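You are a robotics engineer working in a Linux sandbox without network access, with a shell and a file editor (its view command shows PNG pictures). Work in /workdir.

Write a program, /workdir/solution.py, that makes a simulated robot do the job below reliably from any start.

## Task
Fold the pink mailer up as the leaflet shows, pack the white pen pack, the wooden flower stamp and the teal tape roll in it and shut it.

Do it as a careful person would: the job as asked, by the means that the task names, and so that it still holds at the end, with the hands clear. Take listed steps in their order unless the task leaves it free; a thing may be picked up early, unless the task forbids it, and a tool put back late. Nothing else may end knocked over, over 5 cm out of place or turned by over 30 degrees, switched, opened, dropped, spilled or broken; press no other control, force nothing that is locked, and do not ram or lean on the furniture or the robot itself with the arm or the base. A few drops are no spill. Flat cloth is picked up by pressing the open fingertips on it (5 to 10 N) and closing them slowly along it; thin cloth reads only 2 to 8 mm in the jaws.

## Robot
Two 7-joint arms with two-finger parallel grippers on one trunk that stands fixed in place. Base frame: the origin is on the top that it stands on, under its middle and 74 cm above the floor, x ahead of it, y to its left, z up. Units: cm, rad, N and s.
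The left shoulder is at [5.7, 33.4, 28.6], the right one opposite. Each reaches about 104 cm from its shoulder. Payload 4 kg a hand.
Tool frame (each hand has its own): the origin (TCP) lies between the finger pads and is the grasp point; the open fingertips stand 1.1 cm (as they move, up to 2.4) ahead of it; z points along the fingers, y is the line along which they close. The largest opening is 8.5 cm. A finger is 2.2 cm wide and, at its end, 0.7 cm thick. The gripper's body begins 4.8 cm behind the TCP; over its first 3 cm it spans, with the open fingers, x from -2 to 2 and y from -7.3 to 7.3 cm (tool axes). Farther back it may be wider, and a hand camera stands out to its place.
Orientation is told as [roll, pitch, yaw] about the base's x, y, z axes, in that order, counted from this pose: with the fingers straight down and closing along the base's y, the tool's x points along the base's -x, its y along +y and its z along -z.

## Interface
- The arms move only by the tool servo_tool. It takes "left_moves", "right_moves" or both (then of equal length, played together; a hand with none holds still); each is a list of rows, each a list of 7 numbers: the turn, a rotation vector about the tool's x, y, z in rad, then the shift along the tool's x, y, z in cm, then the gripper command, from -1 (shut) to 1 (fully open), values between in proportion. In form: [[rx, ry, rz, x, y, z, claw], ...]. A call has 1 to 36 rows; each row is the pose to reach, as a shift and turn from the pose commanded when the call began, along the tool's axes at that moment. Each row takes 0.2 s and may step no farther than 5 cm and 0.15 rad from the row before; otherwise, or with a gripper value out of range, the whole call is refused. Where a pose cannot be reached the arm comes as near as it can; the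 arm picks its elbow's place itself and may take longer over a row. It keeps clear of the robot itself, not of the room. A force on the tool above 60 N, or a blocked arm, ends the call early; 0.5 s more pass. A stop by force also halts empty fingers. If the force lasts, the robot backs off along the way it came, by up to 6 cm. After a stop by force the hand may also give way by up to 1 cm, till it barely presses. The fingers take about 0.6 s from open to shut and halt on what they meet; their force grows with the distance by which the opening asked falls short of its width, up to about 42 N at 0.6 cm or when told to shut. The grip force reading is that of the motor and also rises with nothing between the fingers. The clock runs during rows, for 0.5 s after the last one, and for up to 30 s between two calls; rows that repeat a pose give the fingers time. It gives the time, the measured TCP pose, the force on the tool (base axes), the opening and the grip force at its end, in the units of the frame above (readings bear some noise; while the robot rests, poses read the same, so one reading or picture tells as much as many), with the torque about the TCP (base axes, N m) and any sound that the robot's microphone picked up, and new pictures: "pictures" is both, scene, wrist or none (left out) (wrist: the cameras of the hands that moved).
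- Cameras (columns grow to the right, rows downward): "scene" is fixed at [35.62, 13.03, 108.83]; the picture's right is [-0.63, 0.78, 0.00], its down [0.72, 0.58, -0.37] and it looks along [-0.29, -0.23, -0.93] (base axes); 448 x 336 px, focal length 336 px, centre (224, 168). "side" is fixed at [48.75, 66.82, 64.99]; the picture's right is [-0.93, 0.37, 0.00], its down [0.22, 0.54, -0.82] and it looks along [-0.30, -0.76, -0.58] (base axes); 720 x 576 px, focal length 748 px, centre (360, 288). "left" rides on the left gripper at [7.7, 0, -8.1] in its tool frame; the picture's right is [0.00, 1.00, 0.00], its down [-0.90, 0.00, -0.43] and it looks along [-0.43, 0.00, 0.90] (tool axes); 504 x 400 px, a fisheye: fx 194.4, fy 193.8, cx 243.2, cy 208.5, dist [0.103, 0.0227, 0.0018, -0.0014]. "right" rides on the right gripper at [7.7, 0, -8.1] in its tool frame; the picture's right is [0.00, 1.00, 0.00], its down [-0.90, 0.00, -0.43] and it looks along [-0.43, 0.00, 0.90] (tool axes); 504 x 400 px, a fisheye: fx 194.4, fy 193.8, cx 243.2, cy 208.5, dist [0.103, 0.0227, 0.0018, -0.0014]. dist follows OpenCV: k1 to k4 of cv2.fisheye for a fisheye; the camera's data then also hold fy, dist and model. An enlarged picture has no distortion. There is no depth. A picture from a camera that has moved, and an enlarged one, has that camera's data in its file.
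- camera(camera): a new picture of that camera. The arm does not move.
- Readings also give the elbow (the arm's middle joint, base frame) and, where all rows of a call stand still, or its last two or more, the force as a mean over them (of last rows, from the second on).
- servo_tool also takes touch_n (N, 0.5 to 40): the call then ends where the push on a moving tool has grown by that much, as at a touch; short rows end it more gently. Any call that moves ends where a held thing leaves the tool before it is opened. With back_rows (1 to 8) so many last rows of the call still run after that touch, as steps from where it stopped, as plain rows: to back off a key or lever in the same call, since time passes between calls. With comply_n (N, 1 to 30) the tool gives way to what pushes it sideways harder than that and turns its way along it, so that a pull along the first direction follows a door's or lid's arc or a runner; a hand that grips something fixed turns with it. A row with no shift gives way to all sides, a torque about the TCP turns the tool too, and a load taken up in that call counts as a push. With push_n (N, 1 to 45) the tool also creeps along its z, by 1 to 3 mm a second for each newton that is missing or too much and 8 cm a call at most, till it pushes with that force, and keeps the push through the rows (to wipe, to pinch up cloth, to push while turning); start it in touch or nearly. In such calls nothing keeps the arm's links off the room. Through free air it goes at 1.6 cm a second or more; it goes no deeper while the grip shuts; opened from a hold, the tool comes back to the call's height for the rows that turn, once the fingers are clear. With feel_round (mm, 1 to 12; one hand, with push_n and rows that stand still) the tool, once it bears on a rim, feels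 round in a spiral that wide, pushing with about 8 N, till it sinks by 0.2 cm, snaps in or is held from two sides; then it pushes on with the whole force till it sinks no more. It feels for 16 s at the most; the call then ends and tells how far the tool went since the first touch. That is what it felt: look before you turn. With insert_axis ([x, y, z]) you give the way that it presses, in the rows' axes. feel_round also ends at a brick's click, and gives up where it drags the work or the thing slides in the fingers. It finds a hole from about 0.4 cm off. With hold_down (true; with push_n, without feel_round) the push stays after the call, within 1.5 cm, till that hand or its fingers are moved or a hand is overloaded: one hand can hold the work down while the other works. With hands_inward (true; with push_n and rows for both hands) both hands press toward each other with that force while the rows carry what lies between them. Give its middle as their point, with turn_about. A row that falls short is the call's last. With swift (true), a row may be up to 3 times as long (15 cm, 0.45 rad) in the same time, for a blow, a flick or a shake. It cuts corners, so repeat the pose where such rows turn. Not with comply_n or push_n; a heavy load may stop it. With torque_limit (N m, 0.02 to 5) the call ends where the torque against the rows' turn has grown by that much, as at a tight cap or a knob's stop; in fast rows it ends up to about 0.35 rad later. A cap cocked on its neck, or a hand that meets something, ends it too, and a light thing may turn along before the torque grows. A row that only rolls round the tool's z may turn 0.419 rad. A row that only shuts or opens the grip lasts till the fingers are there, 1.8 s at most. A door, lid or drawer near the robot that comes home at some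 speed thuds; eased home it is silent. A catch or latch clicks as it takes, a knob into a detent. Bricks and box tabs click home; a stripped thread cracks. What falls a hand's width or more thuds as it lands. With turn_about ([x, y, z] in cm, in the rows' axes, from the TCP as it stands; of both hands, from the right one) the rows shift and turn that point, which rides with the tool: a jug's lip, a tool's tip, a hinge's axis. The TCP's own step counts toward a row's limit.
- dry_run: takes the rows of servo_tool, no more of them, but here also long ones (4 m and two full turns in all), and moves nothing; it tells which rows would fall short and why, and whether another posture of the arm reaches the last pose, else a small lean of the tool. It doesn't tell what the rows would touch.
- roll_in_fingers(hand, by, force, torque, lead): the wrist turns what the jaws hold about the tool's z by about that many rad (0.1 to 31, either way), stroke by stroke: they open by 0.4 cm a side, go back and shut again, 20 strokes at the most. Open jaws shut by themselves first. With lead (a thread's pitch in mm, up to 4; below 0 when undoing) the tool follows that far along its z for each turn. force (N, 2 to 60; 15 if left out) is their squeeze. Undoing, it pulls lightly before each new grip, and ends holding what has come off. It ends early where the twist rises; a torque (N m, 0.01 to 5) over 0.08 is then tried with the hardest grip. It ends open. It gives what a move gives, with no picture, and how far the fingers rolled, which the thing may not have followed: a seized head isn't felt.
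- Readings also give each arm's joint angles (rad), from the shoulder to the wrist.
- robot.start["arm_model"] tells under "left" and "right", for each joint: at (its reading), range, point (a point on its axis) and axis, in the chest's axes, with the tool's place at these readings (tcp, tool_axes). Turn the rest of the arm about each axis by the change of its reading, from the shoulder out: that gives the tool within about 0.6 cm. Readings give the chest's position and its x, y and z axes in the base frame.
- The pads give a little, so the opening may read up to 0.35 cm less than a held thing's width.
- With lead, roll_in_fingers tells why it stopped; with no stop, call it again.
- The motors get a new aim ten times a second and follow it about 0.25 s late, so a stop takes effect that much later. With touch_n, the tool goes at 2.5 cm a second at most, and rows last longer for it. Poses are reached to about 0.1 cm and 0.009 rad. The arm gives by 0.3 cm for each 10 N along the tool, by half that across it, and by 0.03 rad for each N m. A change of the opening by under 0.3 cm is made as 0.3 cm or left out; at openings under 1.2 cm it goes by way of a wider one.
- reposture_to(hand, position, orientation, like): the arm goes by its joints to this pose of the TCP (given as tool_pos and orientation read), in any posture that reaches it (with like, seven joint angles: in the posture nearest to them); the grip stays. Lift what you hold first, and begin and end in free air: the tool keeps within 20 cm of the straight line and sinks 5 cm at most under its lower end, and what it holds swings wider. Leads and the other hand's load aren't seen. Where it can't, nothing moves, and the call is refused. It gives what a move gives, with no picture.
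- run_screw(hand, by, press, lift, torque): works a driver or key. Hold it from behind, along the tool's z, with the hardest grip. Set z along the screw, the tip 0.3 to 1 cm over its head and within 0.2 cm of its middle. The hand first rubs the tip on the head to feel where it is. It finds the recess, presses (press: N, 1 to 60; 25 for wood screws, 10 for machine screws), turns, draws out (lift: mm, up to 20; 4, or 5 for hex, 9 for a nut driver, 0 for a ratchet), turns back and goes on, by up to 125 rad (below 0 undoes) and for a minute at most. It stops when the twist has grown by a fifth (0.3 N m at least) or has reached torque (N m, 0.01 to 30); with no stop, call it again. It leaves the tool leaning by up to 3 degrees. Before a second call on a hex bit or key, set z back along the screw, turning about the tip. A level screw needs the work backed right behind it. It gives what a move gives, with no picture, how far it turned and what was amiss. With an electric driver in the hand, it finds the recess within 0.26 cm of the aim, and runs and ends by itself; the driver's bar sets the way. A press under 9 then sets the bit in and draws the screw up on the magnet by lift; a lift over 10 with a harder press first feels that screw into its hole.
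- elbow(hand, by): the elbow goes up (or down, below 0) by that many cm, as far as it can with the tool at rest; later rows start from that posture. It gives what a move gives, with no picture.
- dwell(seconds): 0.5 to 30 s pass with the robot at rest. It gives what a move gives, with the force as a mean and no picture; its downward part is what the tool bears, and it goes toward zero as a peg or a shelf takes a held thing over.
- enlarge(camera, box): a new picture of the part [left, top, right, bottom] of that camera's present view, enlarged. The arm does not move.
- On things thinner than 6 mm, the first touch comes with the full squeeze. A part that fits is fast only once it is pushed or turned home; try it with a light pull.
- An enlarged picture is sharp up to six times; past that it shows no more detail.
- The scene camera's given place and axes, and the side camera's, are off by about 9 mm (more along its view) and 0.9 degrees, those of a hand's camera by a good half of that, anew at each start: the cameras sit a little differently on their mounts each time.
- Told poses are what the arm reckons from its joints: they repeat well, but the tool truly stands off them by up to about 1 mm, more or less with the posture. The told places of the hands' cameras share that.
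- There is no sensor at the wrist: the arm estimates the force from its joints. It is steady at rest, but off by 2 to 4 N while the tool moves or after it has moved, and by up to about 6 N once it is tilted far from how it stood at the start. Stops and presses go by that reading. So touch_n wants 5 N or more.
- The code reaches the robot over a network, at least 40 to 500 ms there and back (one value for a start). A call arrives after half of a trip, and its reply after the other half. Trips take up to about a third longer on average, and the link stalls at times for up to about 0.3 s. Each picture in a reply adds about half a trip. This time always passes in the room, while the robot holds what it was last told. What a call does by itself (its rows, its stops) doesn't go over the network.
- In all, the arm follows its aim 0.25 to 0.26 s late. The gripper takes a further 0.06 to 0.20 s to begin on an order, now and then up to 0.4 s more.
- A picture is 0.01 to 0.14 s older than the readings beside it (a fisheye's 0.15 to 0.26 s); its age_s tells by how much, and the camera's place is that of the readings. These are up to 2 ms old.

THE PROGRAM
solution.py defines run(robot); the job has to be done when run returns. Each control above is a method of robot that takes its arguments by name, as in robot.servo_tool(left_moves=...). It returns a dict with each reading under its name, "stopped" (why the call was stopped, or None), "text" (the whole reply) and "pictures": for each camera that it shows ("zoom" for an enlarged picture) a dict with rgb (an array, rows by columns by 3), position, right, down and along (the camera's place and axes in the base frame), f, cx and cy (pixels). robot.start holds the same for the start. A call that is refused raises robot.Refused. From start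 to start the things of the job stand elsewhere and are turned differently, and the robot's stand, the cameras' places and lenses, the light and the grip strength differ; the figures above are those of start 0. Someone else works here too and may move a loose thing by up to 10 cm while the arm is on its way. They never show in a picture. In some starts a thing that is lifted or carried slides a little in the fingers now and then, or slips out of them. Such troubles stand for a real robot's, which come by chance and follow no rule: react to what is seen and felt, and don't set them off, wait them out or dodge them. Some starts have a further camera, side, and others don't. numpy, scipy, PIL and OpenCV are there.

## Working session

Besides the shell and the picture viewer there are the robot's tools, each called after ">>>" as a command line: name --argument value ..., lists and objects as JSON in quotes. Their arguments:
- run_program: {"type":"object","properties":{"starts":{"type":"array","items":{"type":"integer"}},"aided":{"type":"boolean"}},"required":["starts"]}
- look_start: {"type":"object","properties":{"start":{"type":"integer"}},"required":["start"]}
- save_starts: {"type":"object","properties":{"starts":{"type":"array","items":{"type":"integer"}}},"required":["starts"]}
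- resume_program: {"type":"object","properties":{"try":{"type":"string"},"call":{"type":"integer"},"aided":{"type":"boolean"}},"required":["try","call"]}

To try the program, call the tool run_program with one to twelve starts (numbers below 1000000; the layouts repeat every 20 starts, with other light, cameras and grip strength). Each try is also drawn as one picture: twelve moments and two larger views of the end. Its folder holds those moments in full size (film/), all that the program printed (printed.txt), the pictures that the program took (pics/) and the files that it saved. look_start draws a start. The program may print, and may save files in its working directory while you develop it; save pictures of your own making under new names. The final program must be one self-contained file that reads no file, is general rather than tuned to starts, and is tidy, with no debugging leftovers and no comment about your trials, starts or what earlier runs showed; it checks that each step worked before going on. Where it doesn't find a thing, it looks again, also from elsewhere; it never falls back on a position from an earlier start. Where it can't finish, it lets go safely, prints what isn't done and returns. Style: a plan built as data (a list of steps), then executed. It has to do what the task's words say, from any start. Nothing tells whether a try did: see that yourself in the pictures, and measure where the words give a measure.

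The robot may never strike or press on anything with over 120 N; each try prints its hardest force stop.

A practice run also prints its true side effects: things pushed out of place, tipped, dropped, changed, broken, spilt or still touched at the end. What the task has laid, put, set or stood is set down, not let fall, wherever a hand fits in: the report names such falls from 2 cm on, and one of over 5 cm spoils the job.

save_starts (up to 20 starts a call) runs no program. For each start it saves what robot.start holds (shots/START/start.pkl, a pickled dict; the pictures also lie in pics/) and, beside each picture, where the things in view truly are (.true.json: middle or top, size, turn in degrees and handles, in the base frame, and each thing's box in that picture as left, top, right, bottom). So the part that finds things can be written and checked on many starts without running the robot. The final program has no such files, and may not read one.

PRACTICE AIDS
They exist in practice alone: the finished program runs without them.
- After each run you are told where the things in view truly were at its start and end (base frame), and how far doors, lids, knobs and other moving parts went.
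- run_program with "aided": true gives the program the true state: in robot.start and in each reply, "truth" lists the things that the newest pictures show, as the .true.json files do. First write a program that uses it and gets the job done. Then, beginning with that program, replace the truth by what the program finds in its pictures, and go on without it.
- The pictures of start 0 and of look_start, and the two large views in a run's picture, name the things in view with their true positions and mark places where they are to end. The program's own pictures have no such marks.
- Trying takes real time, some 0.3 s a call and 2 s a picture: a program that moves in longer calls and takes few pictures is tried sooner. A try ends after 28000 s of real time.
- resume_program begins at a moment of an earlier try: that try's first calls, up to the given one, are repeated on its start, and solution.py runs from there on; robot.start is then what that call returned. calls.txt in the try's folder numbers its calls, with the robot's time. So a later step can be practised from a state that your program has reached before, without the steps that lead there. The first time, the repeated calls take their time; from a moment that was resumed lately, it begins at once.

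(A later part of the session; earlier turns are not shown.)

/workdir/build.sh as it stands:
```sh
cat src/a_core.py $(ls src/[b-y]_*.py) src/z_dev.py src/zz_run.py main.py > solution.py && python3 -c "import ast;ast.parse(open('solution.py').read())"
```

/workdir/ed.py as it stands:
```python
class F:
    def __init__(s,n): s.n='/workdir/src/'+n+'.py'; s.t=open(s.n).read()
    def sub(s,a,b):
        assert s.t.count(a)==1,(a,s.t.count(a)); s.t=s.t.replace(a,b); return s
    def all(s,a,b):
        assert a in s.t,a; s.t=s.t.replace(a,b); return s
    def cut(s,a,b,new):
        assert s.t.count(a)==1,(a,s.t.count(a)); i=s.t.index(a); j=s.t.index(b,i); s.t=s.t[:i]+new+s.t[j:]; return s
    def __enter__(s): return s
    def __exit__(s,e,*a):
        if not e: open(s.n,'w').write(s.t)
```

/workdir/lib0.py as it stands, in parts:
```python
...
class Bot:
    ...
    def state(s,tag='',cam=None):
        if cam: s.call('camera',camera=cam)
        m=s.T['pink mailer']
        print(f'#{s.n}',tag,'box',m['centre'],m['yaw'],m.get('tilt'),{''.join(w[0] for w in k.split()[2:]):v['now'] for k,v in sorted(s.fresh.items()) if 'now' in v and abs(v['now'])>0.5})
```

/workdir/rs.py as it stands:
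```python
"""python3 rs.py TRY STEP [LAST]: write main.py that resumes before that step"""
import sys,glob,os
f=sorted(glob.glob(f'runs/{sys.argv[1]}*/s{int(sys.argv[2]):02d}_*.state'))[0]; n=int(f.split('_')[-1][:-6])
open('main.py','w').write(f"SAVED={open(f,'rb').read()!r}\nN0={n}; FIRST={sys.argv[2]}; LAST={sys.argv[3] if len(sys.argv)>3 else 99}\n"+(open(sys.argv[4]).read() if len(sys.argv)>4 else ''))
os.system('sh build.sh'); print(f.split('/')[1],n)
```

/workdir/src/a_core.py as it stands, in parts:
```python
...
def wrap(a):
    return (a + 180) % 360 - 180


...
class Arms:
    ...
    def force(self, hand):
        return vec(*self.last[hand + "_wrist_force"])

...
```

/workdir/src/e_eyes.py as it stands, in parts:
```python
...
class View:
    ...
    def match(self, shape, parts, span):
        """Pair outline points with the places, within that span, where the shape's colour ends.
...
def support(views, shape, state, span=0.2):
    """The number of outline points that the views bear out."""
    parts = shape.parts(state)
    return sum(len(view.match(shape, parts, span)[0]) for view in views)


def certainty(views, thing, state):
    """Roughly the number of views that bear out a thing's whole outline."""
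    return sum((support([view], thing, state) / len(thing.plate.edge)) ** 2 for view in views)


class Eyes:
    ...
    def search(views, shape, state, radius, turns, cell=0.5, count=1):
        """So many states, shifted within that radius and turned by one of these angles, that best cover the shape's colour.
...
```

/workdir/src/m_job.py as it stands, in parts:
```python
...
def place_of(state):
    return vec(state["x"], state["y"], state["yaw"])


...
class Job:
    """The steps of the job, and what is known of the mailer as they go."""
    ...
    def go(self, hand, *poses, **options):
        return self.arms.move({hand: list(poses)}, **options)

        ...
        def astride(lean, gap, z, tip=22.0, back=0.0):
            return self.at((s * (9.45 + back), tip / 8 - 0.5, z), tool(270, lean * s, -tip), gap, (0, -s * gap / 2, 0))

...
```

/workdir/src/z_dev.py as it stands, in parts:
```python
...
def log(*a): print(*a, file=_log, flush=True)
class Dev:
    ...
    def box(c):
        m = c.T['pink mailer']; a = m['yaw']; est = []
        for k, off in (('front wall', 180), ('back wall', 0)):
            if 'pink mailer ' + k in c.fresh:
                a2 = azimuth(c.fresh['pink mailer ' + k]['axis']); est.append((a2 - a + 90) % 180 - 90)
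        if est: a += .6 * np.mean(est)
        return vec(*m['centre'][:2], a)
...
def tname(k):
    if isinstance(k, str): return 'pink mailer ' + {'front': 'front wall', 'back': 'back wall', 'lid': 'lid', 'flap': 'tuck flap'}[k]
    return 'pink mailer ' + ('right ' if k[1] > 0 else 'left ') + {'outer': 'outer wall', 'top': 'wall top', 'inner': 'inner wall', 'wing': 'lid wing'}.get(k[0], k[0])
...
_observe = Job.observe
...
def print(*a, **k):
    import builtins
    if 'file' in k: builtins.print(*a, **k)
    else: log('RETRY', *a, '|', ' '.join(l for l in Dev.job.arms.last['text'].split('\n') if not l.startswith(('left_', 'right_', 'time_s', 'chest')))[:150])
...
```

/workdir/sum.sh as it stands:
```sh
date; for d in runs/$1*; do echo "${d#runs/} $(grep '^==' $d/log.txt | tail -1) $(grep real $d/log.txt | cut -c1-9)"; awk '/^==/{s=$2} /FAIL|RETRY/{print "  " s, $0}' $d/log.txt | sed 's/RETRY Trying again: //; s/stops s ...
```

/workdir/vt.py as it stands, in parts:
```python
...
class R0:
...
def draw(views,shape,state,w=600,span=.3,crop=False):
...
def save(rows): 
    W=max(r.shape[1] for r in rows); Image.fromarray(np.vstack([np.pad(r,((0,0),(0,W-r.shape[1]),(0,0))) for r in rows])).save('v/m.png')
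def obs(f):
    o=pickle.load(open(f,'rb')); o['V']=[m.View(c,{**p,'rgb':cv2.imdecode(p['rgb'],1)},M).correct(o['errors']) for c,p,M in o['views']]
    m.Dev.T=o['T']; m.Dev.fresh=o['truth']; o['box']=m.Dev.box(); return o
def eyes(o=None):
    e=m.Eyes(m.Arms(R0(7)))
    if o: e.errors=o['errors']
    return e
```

```bash
cd /workdir && cat > st.sh <<'E'
# sh st.sh RUN STEP [chars]
awk -v k=$2 '/^==/{on=($2==k)} on' runs/$1*/log.txt | sed 's/ | .*joints allow.*//' | cut -c1-${3:-150}
E
for r in 301 308; do sh st.sh 059_start$r 7; sh st.sh 059_start$r 8; done
```

```text
== 7 right the back wall for the first end #129 236s
#131 244s L(8.0,12.0,14.1|0.0) F(-1,0,-0) d(-0.0,-0.0,-0|0) rfe-
#132 248s L(7.6,9.0,14.0|0.0) F(-1,1,-1) d(-0.0,-0.0,-1|0) bw=87 l=3
#133 250s L(13.0,-0.0,18.5|0.0) F(-2,0,-1) d(-0.0,-0.0,-0|0) rfe=92 rbe-
  see#137 n=810 1.3s err(0.05,0.05,0.3) bw=89~0/87
== 8 roll the first side wall over its ears #137 250s
#139 256s R(-6.9,-5.1,5.0|0.3) F(-1,-0,3) d(-0.4,-0.0,-1|8) bw=86 low=3 lwt=4
#140 258s L(22.9,-0.5,2.3|0.0) F(-2,-1,-0) d(-0.4,-0.0,-1|8) l=2 rfe-
#141 260s R(-6.1,-5.1,3.9|0.3) F(-2,-1,2) d(-0.1,0.0,-0|0) bw=85 riw=7 row=12 rwt=8 low- lwt-
  see#145 n=760 1.6s err(0.10,0.07,-0.3) row=14~0/12
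#146 266s L(15.1,-0.4,9.2|7.3) F(-0,-1,-0) d(-0.1,0.1,-0|0) bw=84 rbe=89 rfe=92 riw=4 row=73 rwt=5 l-
#147 267s L(11.1,-0.4,8.7|7.3) F(-0,-2,-1) d(-0.1,0.1,-0|0) rbe=90 riw=7 row=90 rwt=8
#148 268s L(7.0,-0.5,5.8|7.4) F(0,-1,0) d(-0.1,0.1,-0|0) l=2 rbe=91 riw=12 rwt=67 lbe-
#149 270s L(7.0,-0.5,5.0|6.3) F(-2,1,1) d(-0.1,0.1,-0|0) rbe=90 riw=10 rwt=89
#150 271s L(7.2,0.1,4.3|5.2) F(-2,-2,1) d(-0.1,0.2,0|0) riw=26 rwt=94
#151 272s L(7.7,0.7,3.6|3.7) F(-4,-2,1) d(-0.1,0.2,0|0) riw=49 l-
#152 273s L(8.0,1.5,3.0|2.9) F(-3,-0,1) d(-0.1,0.2,0|0) riw=62 rwt=95
#153 274s L(8.1,2.2,2.2|2.8) F(0,-0,6) d(-0.1,0.1,0|0) bw=85 lbe=-15 riw=69 rwt=94
#154 276s L(9.0,2.2,2.6|1.2) F(-3,-2,-4) d(0.1,0.1,0|1) bw=84 rfe=90 riw=108 rwt=69
#155 278s L(8.8,2.2,1.6|1.2) F(-1,-3,5) d(-0.1,0.1,-0|0) rwt=70
#156 279s L(8.8,2.2,1.5|1.2) F(0,-2,10) d(-0.1,0.1,-0|0) 
#157 280s L(8.8,2.2,1.4|1.2) F(2,-1,15) d(-0.1,0.1,-0|0) 
#158 281s L(8.8,2.1,1.4|1.2) F(4,1,21) d(-0.1,0.1,-0|0) 
#159 282s L(8.8,2.1,1.4|1.1) F(5,2,25) d(-0.1,0.1,-0|0) 
#160 283s L(8.8,2.0,1.4|1.2) F(0,-0,1) d(-0.1,0.2,0|0)  >> stopped in row 1 (left hand): the held thing left the tool; the commanded pose is now the m
#161 285s L(8.8,2.0,1.4|1.1) F(-1,-0,2) d(-0.1,0.2,0|0)  >> stopped in row 1 (left hand): the held thing left the tool; the commanded pose is now the 
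#162 286s L(8.7,2.1,1.4|1.1) F(0,-1,2) d(-0.2,0.2,0|0)  >> stopped in row 1 (left hand): the held thing left the tool; the commanded pose is now the m
#163 288s L(8.7,2.1,1.4|1.1) F(-1,0,3) d(-0.2,0.2,0|0)  >> stopped in row 1 (left hand): the held thing left the tool; the commanded pose is now the m
#164 290s L(8.7,2.1,1.4|1.1) F(0,1,3) d(-0.2,0.2,0|0)  >> stopped in row 1 (left hand): the held thing left the tool; the commanded pose is now the me
#165 291s L(8.7,2.1,1.4|1.1) F(0,1,4) d(-0.2,0.2,0|0) fw=89 >> stopped in row 1 (left hand): the held thing left the tool; the commanded pose is now t
#166 293s L(8.7,2.1,1.4|1.1) F(-0,1,4) d(-0.2,0.2,0|0) riw=109 >> stopped in row 1 (left hand): the held thing left the tool; the commanded pose is no
#167 294s L(8.6,2.1,1.4|1.1) F(-1,1,4) d(-0.2,0.2,0|0)  >> stopped in row 1 (left hand): the held thing left the tool; the commanded pose is now the m
#168 296s L(8.7,2.1,1.4|1.1) F(-1,1,4) d(-0.2,0.2,0|0) riw=108 >> stopped in row 1 (left hand): the held thing left the tool; the commanded pose is no
#169 298s L(8.6,2.1,1.4|1.1) F(-1,1,4) d(-0.3,0.1,0|0)  >> stopped in row 1 (left hand): the held thing left the tool; the commanded pose is now the m
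#170 299s L(8.6,2.1,1.4|1.1) F(-0,1,4) d(-0.3,0.1,0|0) riw=109 >> stopped in row 1 (left hand): the held thing left the tool; the commanded pose is no
#171 301s L(8.7,2.1,1.4|1.1) F(-1,1,5) d(-0.2,0.2,0|0) riw=108 >> stopped in row 1 (left hand): the held thing left the tool; the commanded pose is no
#172 302s L(8.7,2.1,1.4|1.1) F(0,1,4) d(-0.2,0.2,0|0)  >> stopped in row 1 (left hand): the held thing left the tool; the commanded pose is now the me
#173 304s L(8.7,2.1,1.4|1.1) F(1,-0,3) d(-0.2,0.2,0|0) riw=109 >> stopped in row 1 (left hand): the held thing left the tool; the commanded pose is no
#174 305s L(8.6,2.2,1.3|1.1) F(5,6,36) d(-0.3,0.1,0|0) riw=108
#175 306s L(8.9,2.3,2.2|3.0) F(-2,-2,-1) d(-0.2,0.2,0|0) bw=83
#176 308s L(8.9,2.1,10.3|3.0) F(-2,-0,-2) d(-0.2,0.2,0|0) bw-
  see#180 n=529 2.1s err(-0.04,-0.02,0.3) rfe=94~4/90 row=87~0/90
RETRY Trying again: the wall's tab is not home
#181 312s L(9.2,-0.1,14.8|3.0) F(-2,-1,-0) d(0.0,-0.0,-0|0) bw=82 rbe- rfe-
#182 314s L(32.1,2.5,19.9|3.0) F(-1,-0,-0) d(0.0,-0.0,-0|0) rfe=90 row-
#183 319s rep left 0.02 
  see#187 n=644 4.7s err(-0.04,-0.01,0.4) fw=88~0/89 bw=83~0/82 rfe=93~4/90 rbe=75~1/? row=104~1/? rwt=90~0/70 riw=90~0/108
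#189 332s rep left 0.09 
#191 337s L(8.0,12.0,13.9|0.0) F(-3,-1,-1) d(0.0,-0.0,-0|0) lbe=-14 rbe=89 rfe- riw- rwt-
#192 341s L(7.5,9.0,14.0|0.0) F(-1,-0,-1) d(0.0,-0.0,-0|0) bw=87 l=3 riw=64 rbe-
#193 343s L(13.0,-0.0,18.4|0.0) F(-1,1,-2) d(0.0,-0.0,-0|0) bw=86 rwt=50
  see#197 n=622 1.2s err(-0.13,-0.10,0.5) bw=89~0/86
#199 349s L(7.1,-0.5,5.7|7.4) F(0,-0,-1) d(0.0,-0.1,-1|0) bw=85 l=2 rbe=89 rfe=89 row=87 lbe-
#200 350s L(7.0,-0.5,4.9|6.4) F(0,-0,-1) d(0.0,-0.1,-0|0) bw=84 rfe=91
#201 351s L(7.3,-0.0,4.2|5.2) F(1,-2,-1) d(-0.0,0.1,0|0) bw=83 riw=68 row=88 rwt=57
#202 352s L(7.7,0.6,3.7|3.7) F(1,-2,0) d(-0.1,0.0,1|0) riw=78 row=89 rwt=66
#203 354s L(8.1,1.5,3.0|2.8) F(1,-3,2) d(-0.1,0.0,1|0) riw=86 rwt=73
#204 355s L(8.2,2.2,2.1|2.6) F(1,-2,1) d(-0.0,0.1,1|0) bw=82 lbe=-14 rbe=90 riw=89 row=90 rwt=76 l-
#205 357s L(9.1,2.3,2.6|1.0) F(0,-2,-5) d(0.1,-0.0,0|1) rfe=90 riw=110 rwt=69
#206 359s L(8.9,2.2,1.8|1.0) F(1,-1,-2) d(0.0,-0.0,-0|0)  >> stopped in row 4 (left hand): the held thing left the tool; the commanded pose is now the
#207 360s L(8.9,2.2,1.7|1.0) F(1,-2,5) d(-0.1,-0.1,-0|0) 
#208 361s L(8.8,2.2,1.5|1.1) F(2,-1,9) d(-0.1,-0.1,-0|0) riw=109
#209 362s L(8.8,2.1,1.5|1.1) F(4,0,15) d(-0.1,-0.1,-0|0) 
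#210 363s L(8.8,2.1,1.4|1.0) F(5,2,20) d(-0.1,-0.1,-0|0) 
#211 364s L(8.8,2.0,1.4|1.0) F(7,3,24) d(-0.1,-0.1,-0|0) rwt=70
#212 364s L(8.8,2.0,1.4|1.0) F(8,3,30) d(-0.1,-0.1,-0|0) riw=108
#213 365s L(8.8,2.0,1.3|1.0) F(8,4,36) d(-0.1,-0.1,-0|0) rwt=71
#214 367s L(8.9,2.2,2.4|3.0) F(-2,-2,-1) d(-0.1,-0.1,-0|0) riw=109 rwt=70
#215 368s L(8.9,2.2,10.4|3.0) F(-2,-2,-0) d(0.0,-0.0,-0|0) bw-
  see#219 n=527 1.6s err(-0.06,0.10,0.7) bw=84~0/? rbe=78~1/90 row=88~0/90
== 7 right the back wall for the first end #129 216s
#131 224s L(8.0,12.0,14.0|0.0) F(2,2,1) d(-0.0,0.2,-0|0) rfe-
#132 228s L(7.5,9.0,14.0|0.0) F(1,1,0) d(-0.0,0.2,-0|0) bw=86 l=3
#133 230s L(13.0,-0.1,18.4|0.0) F(1,2,2) d(-0.0,0.2,-0|0) rfe=93 rbe-
  see#137 n=653 1.0s err(0.17,-0.07,-0.1) bw=88~0/86
== 8 roll the first side wall over its ears #137 230s
#139 235s R(-6.9,-5.1,5.0|0.3) F(1,1,5) d(-0.3,0.1,0|9) bw=85 low=3 lwt=4 l=2
#140 236s L(22.9,-0.5,2.3|0.0) F(1,2,-0) d(-0.2,0.0,0|8) rfe-
#141 238s R(-6.2,-5.1,4.0|0.3) F(-1,0,1) d(0.1,0.1,0|0) bw=84 riw=7 row=12 rwt=8 low- lwt-
  see#145 n=629 2.2s err(0.09,-0.08,-0.1) row=13~1/12
#146 243s L(15.0,-0.4,9.1|7.3) F(2,2,2) d(0.1,0.1,0|0) rbe=88 rfe=93 riw=4 row=74 rwt=5 l-
#147 244s L(11.1,-0.6,8.7|7.3) F(3,3,-1) d(0.1,0.1,0|0) rbe=90 riw=8 row=90 rwt=9
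#148 246s L(7.0,-0.5,5.7|7.4) F(1,1,2) d(0.1,0.1,0|0) l=2 rbe=91 riw=12 rwt=68 lbe-
#149 247s L(7.0,-0.5,5.0|6.3) F(1,3,2) d(0.1,0.1,0|0) rbe=90 riw=10 rwt=88
#150 248s L(7.2,0.0,4.3|5.2) F(1,1,2) d(-0.1,0.3,1|0) rbe=91 riw=26 rwt=93
#151 249s L(7.7,0.6,3.7|3.7) F(3,-2,1) d(-0.1,0.4,1|0) lbe=-14 rbe=90 riw=48 rwt=94 l-
#152 250s L(8.1,1.4,3.0|2.9) F(1,-1,1) d(-0.1,0.3,1|0) rbe=89 rfe=92 riw=63
#153 251s L(8.2,2.1,2.2|2.7) F(2,-3,6) d(-0.1,0.2,1|0) rbe=90 riw=71 rwt=92
#154 253s L(9.0,2.2,2.6|1.1) F(2,-1,-4) d(0.0,0.2,1|1) rfe=90 riw=109 rwt=69
#155 254s L(8.9,2.2,1.7|1.1) F(4,0,8) d(-0.1,0.2,1|0) rwt=70
#156 255s L(8.9,2.2,1.5|1.1) F(5,1,11) d(-0.1,0.2,1|0) 
#157 256s L(8.9,2.1,1.4|1.1) F(6,2,16) d(-0.1,0.2,1|0) 
#158 257s L(8.9,2.1,1.4|1.1) F(7,3,21) d(-0.1,0.2,1|0) 
#159 258s L(8.9,2.1,1.4|1.1) F(9,4,27) d(-0.1,0.2,1|0) 
#160 259s L(8.9,2.0,1.4|1.1) F(4,0,2) d(-0.2,0.2,1|0) rwt=69 >> stopped in row 1 (left hand): the held thing left the tool; the commanded pose is now 
#161 260s L(8.8,2.0,1.3|1.1) F(11,7,35) d(-0.2,0.2,1|0) riw=108 rwt=70
#162 261s L(9.0,2.2,2.2|3.0) F(0,0,-0) d(-0.1,0.2,1|0) bw=83 riw=109
#163 262s L(9.0,2.2,10.3|3.0) F(-0,-1,-0) d(-0.1,0.2,1|0) bw-
  see#167 n=493 1.9s err(0.13,-0.05,-0.1) rfe=95~4/90 row=88~0/90
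RETRY Trying again: the wall's tab is not home
#168 266s L(9.0,0.2,14.9|3.0) F(0,1,1) d(0.0,0.1,0|0) bw=82 rbe- rfe- row-
#169 267s L(32.0,3.4,19.8|3.0) F(-0,-1,-2) d(0.0,0.1,0|0) bw=81 rfe=90 riw=108 rwt-
#170 271s rep left 0.03 
  see#174 n=576 5.2s err(0.14,-0.09,-0.6) fw=90~0/90 bw=81~0/81 rfe=95~4/90 rbe=79~1/? row=88~1/? rwt=90~0/? riw=90~0/108
#176 284s rep left 0.08 
#178 288s L(8.0,12.0,14.0|0.0) F(2,2,2) d(0.1,0.2,1|0) lbe=-13 rbe=89 rfe- riw-
#179 291s L(7.5,9.0,14.0|0.0) F(1,2,2) d(0.1,0.2,1|0) bw=91 l=2 rwt=70 rbe-
#180 294s L(12.9,0.0,18.5|0.0) F(0,2,0) d(0.1,0.2,1|0) 
  see#184 n=530 1.1s err(0.14,-0.10,-0.6) bw=92~0/91
#186 299s L(7.0,-0.5,5.7|7.3) F(2,2,0) d(-0.0,0.1,0|0) bw=88 rbe=89 rfe=90 riw=68 row=89 rwt=53 lbe-
#187 300s L(7.1,-0.6,5.0|6.4) F(3,2,-1) d(-0.0,0.1,1|0) bw=86 rfe=91 riw=65 row=88
#188 301s L(7.3,-0.0,4.3|5.1) F(5,0,0) d(-0.1,0.3,1|0) bw=85 riw=68 row=90 rwt=56 l-
#189 302s L(7.7,0.6,3.7|3.8) F(3,-1,3) d(-0.1,0.3,1|0) bw=84 lbe=-13 riw=78 row=89 rwt=64
#190 303s L(8.1,1.4,3.0|2.9) F(3,-2,2) d(-0.1,0.3,1|0) bw=83 riw=86 rwt=72
#191 304s L(8.2,2.2,2.1|2.6) F(6,1,3) d(-0.1,0.3,1|0) bw=82 rbe=90 rfe=90 riw=90 row=90 rwt=75
#192 306s L(9.1,2.2,2.6|1.1) F(4,-2,-4) d(0.1,0.3,1|2) fw=91 riw=109 rwt=69
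#193 308s L(8.9,2.2,1.6|1.1) F(4,-1,8) d(-0.0,0.2,1|0) fw=90 riw=110
#194 308s L(8.9,2.2,1.5|1.1) F(4,-1,10) d(-0.0,0.2,1|0) 
#195 309s L(8.9,2.2,1.4|1.1) F(6,0,17) d(-0.0,0.2,1|0) 
#196 310s L(8.9,2.1,1.4|1.1) F(7,2,22) d(-0.0,0.2,1|0) riw=109
#197 312s L(8.9,2.1,1.4|1.1) F(3,0,4) d(-0.1,0.2,1|0) riw=110 >> stopped in row 1 (left hand): the held thing left the tool; the commanded pose is now
#198 312s L(8.9,2.1,1.3|1.1) F(10,2,29) d(-0.1,0.2,1|0) riw=109 rwt=70
#199 313s L(8.9,2.0,1.3|1.1) F(12,4,36) d(-0.1,0.2,1|0) 
#200 314s L(9.0,2.3,2.2|3.0) F(2,1,-0) d(-0.0,0.2,1|0) rwt=69
#201 316s L(8.9,2.3,10.2|3.0) F(1,-1,-0) d(-0.0,0.2,1|0) bw-
  see#205 n=493 2.2s err(0.12,-0.05,-0.2) bw=82~0/? rfe=95~4/90 rbe=78~1/90 row=87~0/90
```

```bash
cd /workdir && cat > tab.py <<'E'
import re,glob,sys
for f in sorted(glob.glob(f'runs/{sys.argv[1]}*/log.txt')):
    S={}; step=0; out=''; on=False
    for l in open(f):
        if l.startswith('=='):
            if out: print(f[5:-8],step,out)
            step=l.split()[1]; out=''; on=False
        if not l.startswith('#'):
            if 'RETRY' in l and out: out+='\n      again '; on=False
            continue
        for k,v in re.findall(r' (\w+)=(-?\d+)',l): S[k]=v
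        if step in('8','13'):
            e='r' if step=='8' else 'l'
            m=re.search(('L' if step=='8' else 'R')+r'\(([-\d.]+),([-\d.]+),([-\d.]+)\|([\d.]+)\) F\((.*?),(.*?),(.*?)\)',l)
            if m and .5<float(m[4])<1.8 and 'left the' not in l:
                if not on: out+=f"bw{S.get('bw')} fw{S.get('fw')} t{S.get(e+'wt')} i{S.get(e+'iw')} g{m[4]} {re.search(r'd[(].*?[)]',l)[0] if ' d(' in l else ''}:"; on=True
                out+=f" {m[3]}/{m[7]}"
            if 'click' in l or (on and out[-1]!='!' and int(S.get(e+'wt',0))>77): out+=' CLICK!' if 'CLICK' not in out.split('again')[-1] else ''
E
python3 tab.py 059; python3 tab.py 054
```

```text
059_start300 8 bw82 fw90 t69 i111 g1.0 d(0.1,0.1,0|1): 2.5/-9 1.8/9 CLICK! 1.6/10 1.4/11
059_start300 13 bw89 fw91 t70 i110 g1.0 d(-0.0,0.1,-0|1): 2.6/-4 2.0/23 CLICK!
059_start301 8 bw84 fw90 t69 i108 g1.2 d(0.1,0.1,0|1): 2.6/-4 1.6/5 1.5/10 1.4/15 1.4/21 1.4/25 1.3/36
      again bw82 fw89 t69 i110 g1.0 d(0.1,-0.0,0|1): 2.6/-5 1.7/5 1.5/9 1.5/15 1.4/20 1.4/24 1.4/30 1.3/36
059_start301 13 bw80 fw90 t69 i109 g1.1 d(-0.2,-0.1,-1|2): 2.6/-3 1.5/12 1.5/19 1.4/26 1.4/32
      again bw81 fw89 t69 i110 g1.1 d(-0.1,0.2,-2|1): 2.6/1 1.5/8 1.5/17 1.4/23 1.4/31 1.3/40
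      again bw81 fw89 t69 i109 g1.1 d(-0.2,0.2,-2|1): 2.6/0 1.5/10 1.5/17 1.4/23 1.4/38
059_start302 8 bw84 fw89 t69 i110 g1.0 d(-0.1,-0.2,-0|1): 2.6/-3 1.6/8 1.5/12 1.4/18 1.2/18 CLICK!
059_start302 13 bw89 fw90 t69 i109 g1.1 d(-0.2,0.1,-1|1): 2.6/-7 1.6/8 1.5/15 1.5/22 1.4/30 1.3/39
      again bw89 fw90 t69 i109 g1.1 d(-0.3,0.2,-2|1): 2.6/-5 1.5/8 1.5/16 1.4/21 1.4/28 1.4/38
059_start303 8 bw81 fw89 t73 i107 g1.0 d(-0.0,-0.3,-0|2): 2.7/-2 1.5/6 1.4/9 CLICK! 1.3/12
059_start303 13 bw89 fw90 t69 i109 g1.1 d(-0.0,0.2,-1|0): 2.7/-4 1.6/8 1.5/16 1.4/25 1.4/31 1.3/40
      again bw89 fw91 t69 i110 g1.1 d(-0.1,-0.0,-1|1): 2.6/-4 CLICK! 1.4/6
059_start304 8 bw84 fw90 t70 i110 g0.9 d(0.0,0.0,0|1): 2.6/-6 CLICK! 1.4/4
059_start305 8 bw84 fw90 t71 i109 g1.0 d(-0.0,0.1,1|1): 2.6/-3 1.5/6 CLICK!
059_start306 8 bw84 fw90 t69 i109 g1.1 d(0.1,0.2,0|1): 2.6/-3 1.5/5 1.5/10 1.4/16 1.4/20 1.4/25 1.3/31 1.3/35
      again bw83 fw90 t70 i110 g1.0 d(0.1,0.2,-0|1): 2.6/-4 1.5/6 CLICK! 1.3/9
059_start307 8 bw83 fw90 t69 i109 g1.1 d(0.2,0.3,1|1): 2.5/-4 1.5/5 1.5/10 1.5/15 1.4/20 1.4/26 1.3/30 1.3/37
      again bw81 fw90 t69 i109 g1.0 d(0.1,0.0,-0|1): 2.6/-3 1.5/6 1.5/11 1.4/15 1.4/20 1.3/27 1.3/31 1.3/38
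059_start308 8 bw84 fw90 t69 i109 g1.1 d(0.0,0.2,1|1): 2.6/-4 1.7/8 1.5/11 1.4/16 1.4/21 1.4/27 1.3/35
      again bw82 fw91 t69 i109 g1.1 d(0.1,0.3,1|2): 2.6/-4 1.6/8 1.5/10 1.4/17 1.4/22 1.3/29 1.3/36
059_start310 8 bw83 fw90 t71 i109 g1.0 d(0.1,0.2,0|1): 2.6/-3 CLICK! 1.4/7
059_start310 13 bw89 fw90 t69 i108 g1.2 d(0.0,0.1,0|1): 2.7/-2 1.5/10 1.5/17 1.4/23 1.4/32 1.3/38
      again bw89 fw90 t69 i109 g1.1 d(-0.1,0.2,-0|2): 2.7/-3 1.5/10 1.4/17 1.4/23 1.3/31 1.3/38
054_start9 8 bw85 fw90 t72 i109 g1.0 d(0.0,0.2,0|1): 2.6/-3 CLICK! 1.4/6
054_start9 13 bw89 fw90 t72 i108 g0.9 d(0.0,0.1,0|1): 2.7/-4 CLICK! 1.3/3
```

```bash
cd /workdir && python3 - <<'E'
from ed import F
with F('m_job') as f:
    f.cut('        for z in np.arange(0.9, -0.7, -0.3):','        self.go(hand, astride(0, 1, 2.2)._replace','''        for gap, z in ((0.6, 1.2), (0.6, 0.9), (0.6, 0.6), (1, 0.6), (0.5, 0.6), (0.5, 0.2), (1, 0.2)):
            if "click" in self.arms.heard or self.arms.force(hand)[2] > 40:
                break
            self.go(hand, astride(0, 1, z)._replace(gap=gap))
''')
E
python3 rs.py 059_start301 8 13
```

```text
059_start301 137
```

>>> resume_program --try "059_start301" --call 137 --aided true

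```text
start 301: the program ran to its end; ended at 452 s after 130 calls; force stops 0; side effects: mailer front is still touched; picture: runs/060_start301/film.png
truly, at the start (base frame, cm): pink mailer middle [24.4, -22.8, 0.2], turned 100.0 degrees; white pen pack middle [8.0, 16.2, 1.8], turned 82.0 degrees; pink mailer inside top [24.0, -22.9, 0.3], turned 100.0 degrees; wooden flower stamp middle [20.4, 12.4, 1.8], turned 172.0 degrees; teal tape roll middle [28.5, 14.7, 1.7], turned 82.0 degrees; pink mailer left front ear middle [34.9, -32.4, 0.2], turned to -0.0 degrees (shut 90.0, open 0.0); pink mailer front wall middle [33.1, -21.3, 0.2], turned to -0.0 degrees (shut 90.0, open 0.0); pink mailer left outer wall middle [26.7, -35.6, 0.2], turned to -0.0 degrees (shut 90.0, open 0.0); pink mailer right front ear middle [31.0, -10.2, 0.2], turned to -0.0 degrees (shut 90.0, open 0.0); pink mailer left wall top middle [27.4, -39.5, 0.2], turned to 0.0 degrees (shut 90.0, open 0.0); pink mailer left inner wall middle [28.0, -43.4, 0.2], turned to 0.0 degrees (shut 90.0, open 0.0); pink mailer right inner wall middle [20.8, -2.2, 0.2], turned to 0.0 degrees (shut 90.0, open 0.0); pink mailer right wall top middle [21.5, -6.1, 0.2], turned to 0.0 degrees (shut 90.0, open 0.0); order board middle [15.9, 15.1, 0.5], turned 82.0 degrees; pink mailer right outer wall middle [22.2, -10.0, 0.2], turned to -0.0 degrees (shut 90.0, open 0.0); pink mailer left back ear middle [17.9, -35.4, 0.2], turned to 0.0 degrees (shut 90.0, open 0.0)
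truly, at the end (base frame, cm): pink mailer middle [26.0, -8.0, 0.2], turned 104.0 degrees; white pen pack middle [8.0, 16.2, 1.8], turned 82.0 degrees; pink mailer inside top [25.7, -8.1, 0.3], turned 104.0 degrees; wooden flower stamp middle [20.4, 12.4, 1.8], turned 172.0 degrees; teal tape roll middle [28.5, 14.7, 1.7], turned 82.0 degrees; pink mailer right front ear middle [26.6, 1.4, 3.7], turned to 89.5 degrees (shut 90.0, open 0.0); pink mailer left wall top middle [30.1, -24.5, 0.2], turned to 0.9 degrees (shut 90.0, open 0.0); pink mailer left inner wall middle [31.1, -28.3, 0.4], turned to 0.9 degrees (shut 90.0, open 0.0); pink mailer right wall top middle [23.8, 0.7, 7.5], turned to 86.8 degrees (shut 90.0, open 0.0); pink mailer right inner wall middle [23.9, 0.4, 4.0], turned to 92.6 degrees (shut 90.0, open 0.0); pink mailer right outer wall middle [23.8, 1.1, 3.9], turned to 89.6 degrees (shut 90.0, open 0.0); pink mailer front wall middle [31.0, -6.8, 3.9], turned to 89.9 degrees (shut 90.0, open 0.0); pink mailer left outer wall middle [29.2, -20.6, 0.2], turned to 0.2 degrees (shut 90.0, open 0.0); pink mailer left back ear middle [23.1, -20.3, 3.6], turned to -14.5 degrees (shut 90.0, open 0.0); pink mailer left front ear middle [30.9, -15.9, 3.7], turned to 94.4 degrees (shut 90.0, open 0.0); pink mailer left lid wing middle [23.4, -19.9, 12.3], turned to 0.1 degrees (shut 90.0, open 0.0)
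truly, parts that move: pink mailer left front ear turns from 90 (shut) to 0 (open) degrees: -0 at the start, -0.1 to 158.8 on the way, 94.4 at the end; pink mailer front wall turns from 90 (shut) to 0 (open) degrees: -0 at the start, -5.8 to 90.2 on the way, 89.9 at the end; pink mailer left outer wall turns from 90 (shut) to 0 (open) degrees: -0 at the start, -0 to 3 on the way, 0.2 at the end; pink mailer right front ear turns from 90 (shut) to 0 (open) degrees: -0 at the start, -0 to 159.1 on the way, 89.5 at the end; pink mailer left wall top turns from 90 (shut) to 0 (open) degrees: 0 at the start, 0 to 4.2 on the way, 0.9 at the end; pink mailer left inner wall turns from 90 (shut) to 0 (open) degrees: 0 at the start, 0 to 1.1 on the way, 0.9 at the end; pink mailer right inner wall turns from 90 (shut) to 0 (open) degrees: 0 at the start, 0 to 109.7 on the way, 92.6 at the end; pink mailer right wall top turns from 90 (shut) to 0 (open) degrees: 0 at the start, 0 to 93.5 on the way, 86.8 at the end
```

```bash
cd /workdir && sh sum.sh 060; sh st.sh 060 8 | tail -9;  sh st.sh 060 13 | tail -9; grep -h -A14 '^== 10' runs/059_start30[4-7]/log.txt | grep see | cut -c1-150
```

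```text
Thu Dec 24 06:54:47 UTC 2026
060_start301 == 10 fold in the second front ear #186 310s real 538.
  10 the ear stands out | right joints allow a turn about the tool's z of: [5.236, -3.84]
  10 the ear stands out | right joints allow a turn about the tool's z of: [5.236, -3.84]
  10 the ear stands out | right joints allow a turn about the tool's z of: [5.236, -3.84]
  10 FAIL Failed('the ear stands out')
#158 279s L(8.9,2.2,1.5|1.1) F(-1,-1,7) d(-0.0,0.0,-0|0) riw=109 rwt=69
#159 280s L(8.9,2.2,1.5|1.0) F(-0,-0,11) d(-0.0,0.0,-0|0) riw=110
#160 281s L(8.9,2.2,1.5|1.0) F(1,1,17) d(-0.0,0.0,-0|0) 
#161 283s L(9.0,2.2,1.5|1.0) F(-1,-2,-1) d(-0.0,0.0,-0|0) riw=105 rwt=74
#162 284s L(9.0,2.2,1.5|0.9) F(-1,-1,-0) d(-0.0,0.0,-0|0) rwt=75
#163 285s L(8.9,2.2,1.3|0.9) F(5,2,22) d(-0.0,0.0,-0|0) riw=95 rwt=85 >> heard: click
#164 286s L(9.0,2.2,2.3|3.0) F(-1,-2,-1) d(-0.0,-0.1,-0|0) bw=88 rbe=89 riw=92 rwt=87
#165 287s L(9.0,2.2,10.3|3.0) F(-1,-1,-1) d(-0.0,0.0,-0|0) bw-
  see#169 n=467 2.0s err(-0.03,0.07,0.6) rfe=94~4/90 row=88~0/90
  see#187 n=624 1.2s err(-0.02,-0.13,-0.3) lfe=-3~1/92
  see#194 n=571 1.3s err(0.02,-0.12,-0.2) fw=90~0/90 bw=90~0/89 rfe=90~0/90 rbe=90~0/90 row=90~0/90 rwt=90~0/83 riw=90~0/96 lfe=-2~1/92
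  see#204 n=582 0.9s err(-0.00,-0.13,-0.2) lfe=-2~1/95
  see#185 n=536 1.2s err(0.11,-0.16,0.1) lfe=-3~1/92
  see#192 n=531 1.2s err(0.12,-0.15,-0.0) fw=90~0/90 bw=90~0/89 rfe=90~0/90 rbe=90~0/90 row=90~0/90 rwt=90~0/83 riw=90~0/97 lfe=-2~1/92
  see#202 n=549 1.2s err(0.11,-0.16,0.1) lfe=-3~1/95
  see#226 n=533 1.1s err(-0.06,-0.40,0.4) POSE! lfe=-3~1/91
  see#233 n=521 0.9s err(0.11,-0.30,-0.1) POSE! fw=90~0/90 bw=90~0/89 rfe=90~0/90 rbe=90~0/90 row=90~0/90 rwt=90~0/83 riw=90~0/96 lfe=-2~1/91
  see#243 n=577 1.2s err(-0.06,-0.31,0.5) POSE! lfe=-3~1/94
  see#237 n=344 1.2s err(-0.17,-0.13,0.3) lfe=-2~1/92
  see#244 n=376 1.1s err(-0.08,-0.16,0.2) fw=90~0/90 bw=90~0/80 rfe=90~0/90 rbe=90~0/89 row=90~0/90 rwt=90~0/70 riw=90~0/107 lfe=-2~1/92
  see#254 n=367 1.3s err(-0.08,-0.16,0.2) lfe=-2~1/93
```

```bash
cd /workdir && cat t3.py; cat > t8.py <<'E'
from vt import *
import sys
rows=[]
for r,n in (('304',187),('306',226)):
    o=obs(f'runs/059_start{r}/o{n}_box.pkl'); st={**o['state'],('front ear',-1):92}
    rows.append(draw(o['V'],m.Mailer,st,450,.35,True))
    print([(a,[m.support([v],m.Mailer,{**st,('front ear',-1):a},.35) for v in o['V']]) for a in (-3,30,60,92)])
save(rows)
E
: > main.py; sh build.sh; python3 t8.py
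```

```text
from vt import *
import sys
noside=len(sys.argv)>2
for d in sorted(glob.glob(sys.argv[1])):
  print(d)
  for f in sorted(glob.glob(d+'/o*box.pkl')):
    o=obs(f); before,exp,a,k,held=o['info']; step=o['step']
    if step<2: continue
    V=[v for v in o['V'] if not(noside and v.index==1)]
    e=eyes(o); st={**before,**exp}; fast=set()
    for s,n in ((1,8),(-1,13)):
        if step>n:
            fast|={'front','back',*[(x,s) for x in ('front ear','back ear','outer','top','inner')]}
    st.update({x:89.5 for x in fast}); t0=time.time()
    st=e.fit(V,m.Mailer,st,{'x':3,'y':3,'yaw':10},1.0).state
    loose=[x for x in m.FOLDS if x in st and x not in fast]
    for x in loose: st=e.sweep(V,m.Mailer,st,x)
    F=e.fit(V,m.Mailer,st,{**{x:4 for x in loose},'x':3,'y':3,'yaw':10},0.6)
    dd=m.place_of(F.state)-o['box']; s=f"{step:2d} {f[-12:-8]} n={F.support} {time.time()-t0:.1f}s ({dd[0]:.2f},{dd[1]:.2f},{m.wrap(dd[2]):.1f})"; bad=np.hypot(*dd[:2])>.3
    for x in loose:
        t=o['truth'].get(m.tname(x),{}).get('now'); short=''.join(w[0] for w in m.tname(x).split()[2:])
        if t is not None and abs(t-F.state[x])>4: s+=f' {short}={F.state[x]:.0f}/{t:.0f}'; bad=True
    if bad: print(s)
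[(-3, [140, 253, 74, 214]), (30, [138, 246, 67, 207]), (60, [141, 246, 67, 207]), (92, [140, 253, 68, 206])]
[(-3, [128, 230, 64, 185]), (30, [123, 223, 61, 178]), (60, [120, 223, 61, 177]), (92, [122, 228, 63, 178])]
```

View /workdir/v/m.png

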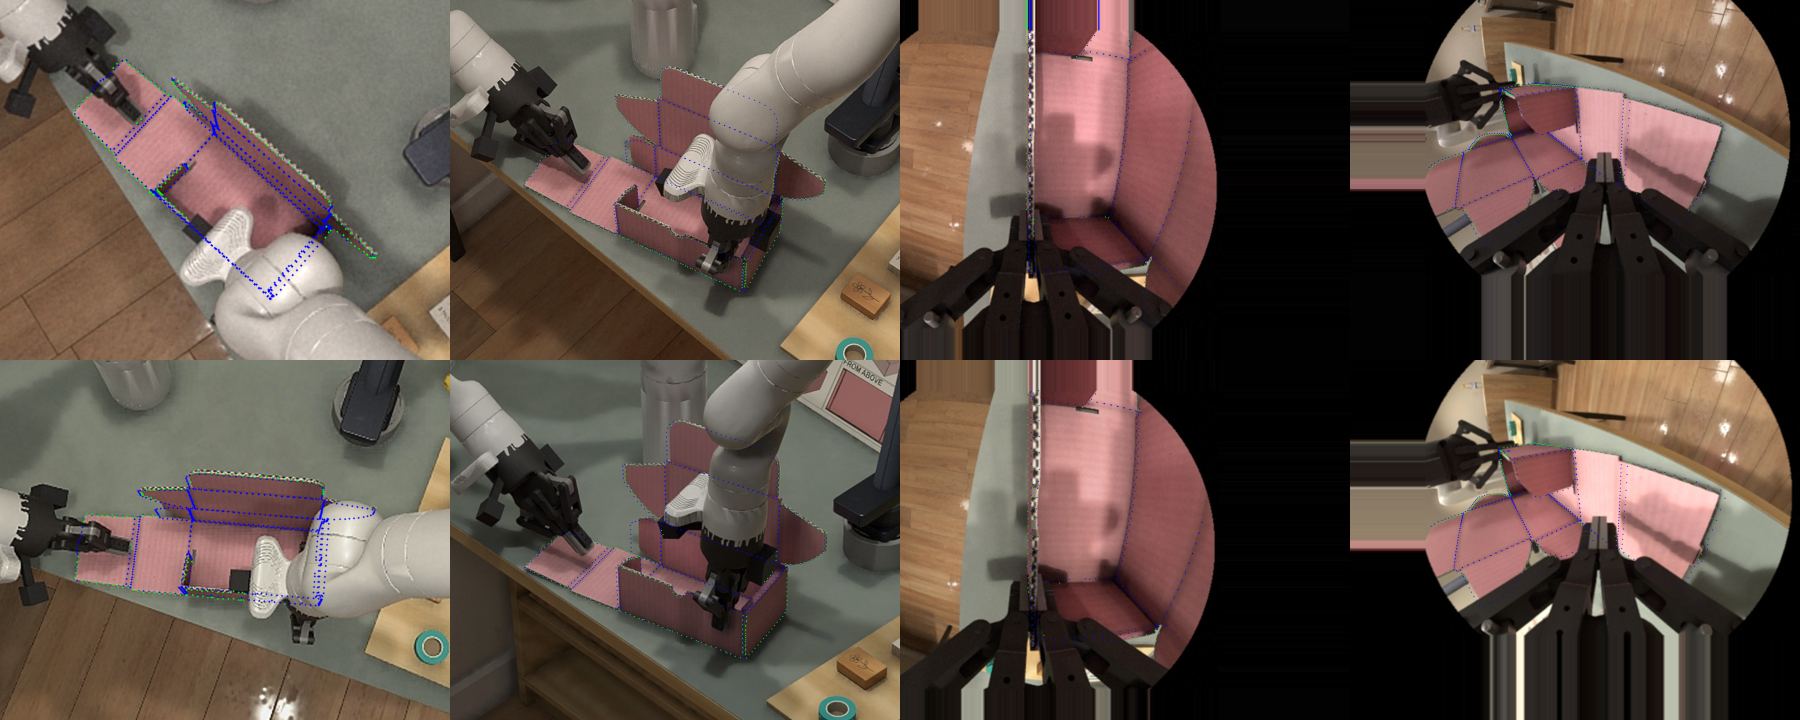

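```bash
cd /workdir && python3 - <<'E'
from ed import F
with F('e_eyes') as f:
    f.cut('def support(','def certainty(','''def support(views, shape, state, span=0.2):
    """The number of outline points that the views bear out. An edge that two parts claim counts for the first alone."""
    parts, total = shape.parts(state), 0
    for view in views:
        owner, _, pixel, normal, size = view.match(shape, parts, span)
        shared = (np.linalg.norm(pixel[:, None] - pixel, axis=2) * size < 0.45) & (normal @ normal.T > 0.8)
        total += int((~(shared & (owner[:, None] < owner)).any(0)).sum())
    return total


''')
E
sh build.sh; cat > t3.py <<'E'
"""re-run observe offline on the saved looks: python3 t3.py 'runs/059*' [noside]"""
from vt import *
import sys
noside=len(sys.argv)>2
for d in sorted(glob.glob(sys.argv[1])):
  out=[]; lo=999
  for f in sorted(glob.glob(d+'/o*box.pkl')):
    o=obs(f); before,exp,a,k,held=o['info']; step=o['step']
    if step<1 or 'radius' in k: continue
    j=m.Job(R0(7)); j.eyes.errors=o['errors']; j.state=dict(before); j.pinching=held
    j.eyes.look=lambda *a,**k:[v for v in o['V'] if not(noside and v.index==1)]
    j.locked={x for x,v in before.items() if v==89.5}
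    try: F=m._observe(j,exp)
    except m.Failed: out.append(f'{step}#{f[-11:-8]} FAILED'); continue
    dd=m.place_of(F.state)-o['box']; lo=min(lo,F.support); s=f" ({dd[0]:.1f},{dd[1]:.1f},{m.wrap(dd[2]):.0f})" if np.hypot(*dd[:2])>.35 and 'pink mailer' in o['truth'] else ''
    for x in F.state:
        if x in ('x','y','yaw') or x in j.locked: continue
        t=o['truth'].get(m.tname(x),{}).get('now'); short=''.join(w[0] for w in m.tname(x).split()[2:])
        if t is not None and abs(t-F.state[x])>6: s+=f' {short}={F.state[x]:.0f}/{t:.0f}'
    if s: out.append(f'{step}#{f[-11:-8]}'+s)
  print(d[5:],lo,'; '.join(out[:9]),flush=True)
E
python3 t3.py 'runs/059*' > /tmp/a.txt & python3 t3.py 'runs/059*' 1 > /tmp/b.txt; wait; cat /tmp/a.txt /tmp/b.txt
```

```text
059_start300 228 13#254 lbe=97/90; 21#478 l=94/82 tf=86/97
059_start301 163 3#078 fw=37/27; 8#219 rbe=78/90; 9#228 (-1.7,0.4,1); 9#233 (-2.0,0.6,3); 13#310 lbe=96/90; 13#340 lbe=-1/87; 13#370 lbe=-1/90; 14#378 FAILED
059_start302 183 3#096 (-0.1,0.4,0); 4#103 (-0.2,0.4,0); 7#135 (-0.2,0.3,-0); 8#143 row=19/12; 13#204 low=19/13; 13#225 lbe=98/90; 13#254 lbe=100/90; 18#419 (-0.2,0.4,0) llw=90/19; 19#430 llw=89/8
059_start303 292 8#143 row=20/12; 9#171 (-0.3,0.2,-0); 13#203 (-0.4,0.1,0); 13#225 lbe=96/90; 13#250 lbe=100/90; 17#386 FAILED
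059_start304 340 10#238 lfe=-2/95; 10#246 lfe=-2/95
059_start305 348 10#236 lfe=-2/96; 10#244 lfe=-2/96
059_start306 337 8#167 rfe=96/90; 8#201 rbe=81/90; 9#218 (-0.1,-0.4,0); 10#226 (-0.1,-0.4,0); 10#260 (-0.1,-0.4,1); 10#277 lfe=-3/94; 10#285 lfe=-3/94
059_start307 174 8#207 rbe=80/90; 9#216 (-0.4,0.1,-3); 10#288 FAILED; 10#293 (-0.7,-0.4,2) fw=89/52 lfe=3/93
059_start308 402 8#205 rbe=80/90; 9#214 FAILED; 9#230 FAILED; 9#246 FAILED; 9#262 FAILED
059_start310 201 8#161 rfe=97/90 rbe=96/90; 13#222 lbe=99/90; 13#251 lbe=99/90; 18#423 llw=90/10; 19#450 llw=79/88; 21#491 l=100/78 tf=91/99
059_start300 166 13#254 lbe=97/90; 17#390 FAILED; 21#478 l=95/82 tf=90/97
059_start301 154 3#078 fw=35/27; 4#113 (-0.3,0.5,-1); 8#219 rbe=80/90; 9#228 FAILED; 9#233 (-1.3,0.5,4); 9#251 FAILED; 13#310 lbe=96/90; 13#340 lbe=-1/87; 13#370 lbe=-1/90
059_start302 203 3#096 (-0.2,0.4,0) fw=19/27; 4#103 (-0.2,0.4,0); 4#111 (0.1,0.4,0); 7#135 (-0.0,0.4,0); 8#143 (-0.1,0.4,-0); 9#172 (-0.1,0.3,0); 10#188 (0.0,0.4,1); 13#204 low=19/13; 13#225 FAILED
059_start303 175 2#056 (-0.3,0.3,-0); 3#096 fw=19/26; 8#143 row=20/12; 8#162 (-0.1,0.4,-0); 9#179 (-0.4,0.1,0); 11#195 (-0.4,0.2,0); 13#203 (-0.4,0.2,0); 13#225 lbe=96/90; 13#250 lbe=97/90
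059_start304 230 10#238 lfe=-2/95; 10#246 lfe=-1/95
059_start305 216 9#169 (-0.4,-0.0,0); 10#236 lfe=-2/96; 10#244 lfe=-1/96
059_start306 221 8#167 rfe=97/90; 8#201 rbe=82/90; 10#277 lfe=-2/94; 10#285 lfe=-2/94
059_start307 238 3#077 fw=34/27; 8#207 rbe=81/90; 9#216 FAILED; 9#221 FAILED; 10#288 FAILED; 10#293 FAILED
059_start308 306 7#137 (0.2,0.3,0); 8#184 (0.2,0.3,-0); 8#205 rbe=80/90; 9#214 FAILED; 9#230 FAILED; 9#246 FAILED; 9#262 FAILED
059_start310 184 4#112 fw=84/90; 8#144 row=20/12; 8#161 rfe=98/90; 13#222 lbe=98/90; 13#251 lbe=100/90; 18#423 FAILED; 18#439 (-0.2,0.3,-0); 19#450 llw=80/88; 21#491 l=101/78 tf=90/99
```

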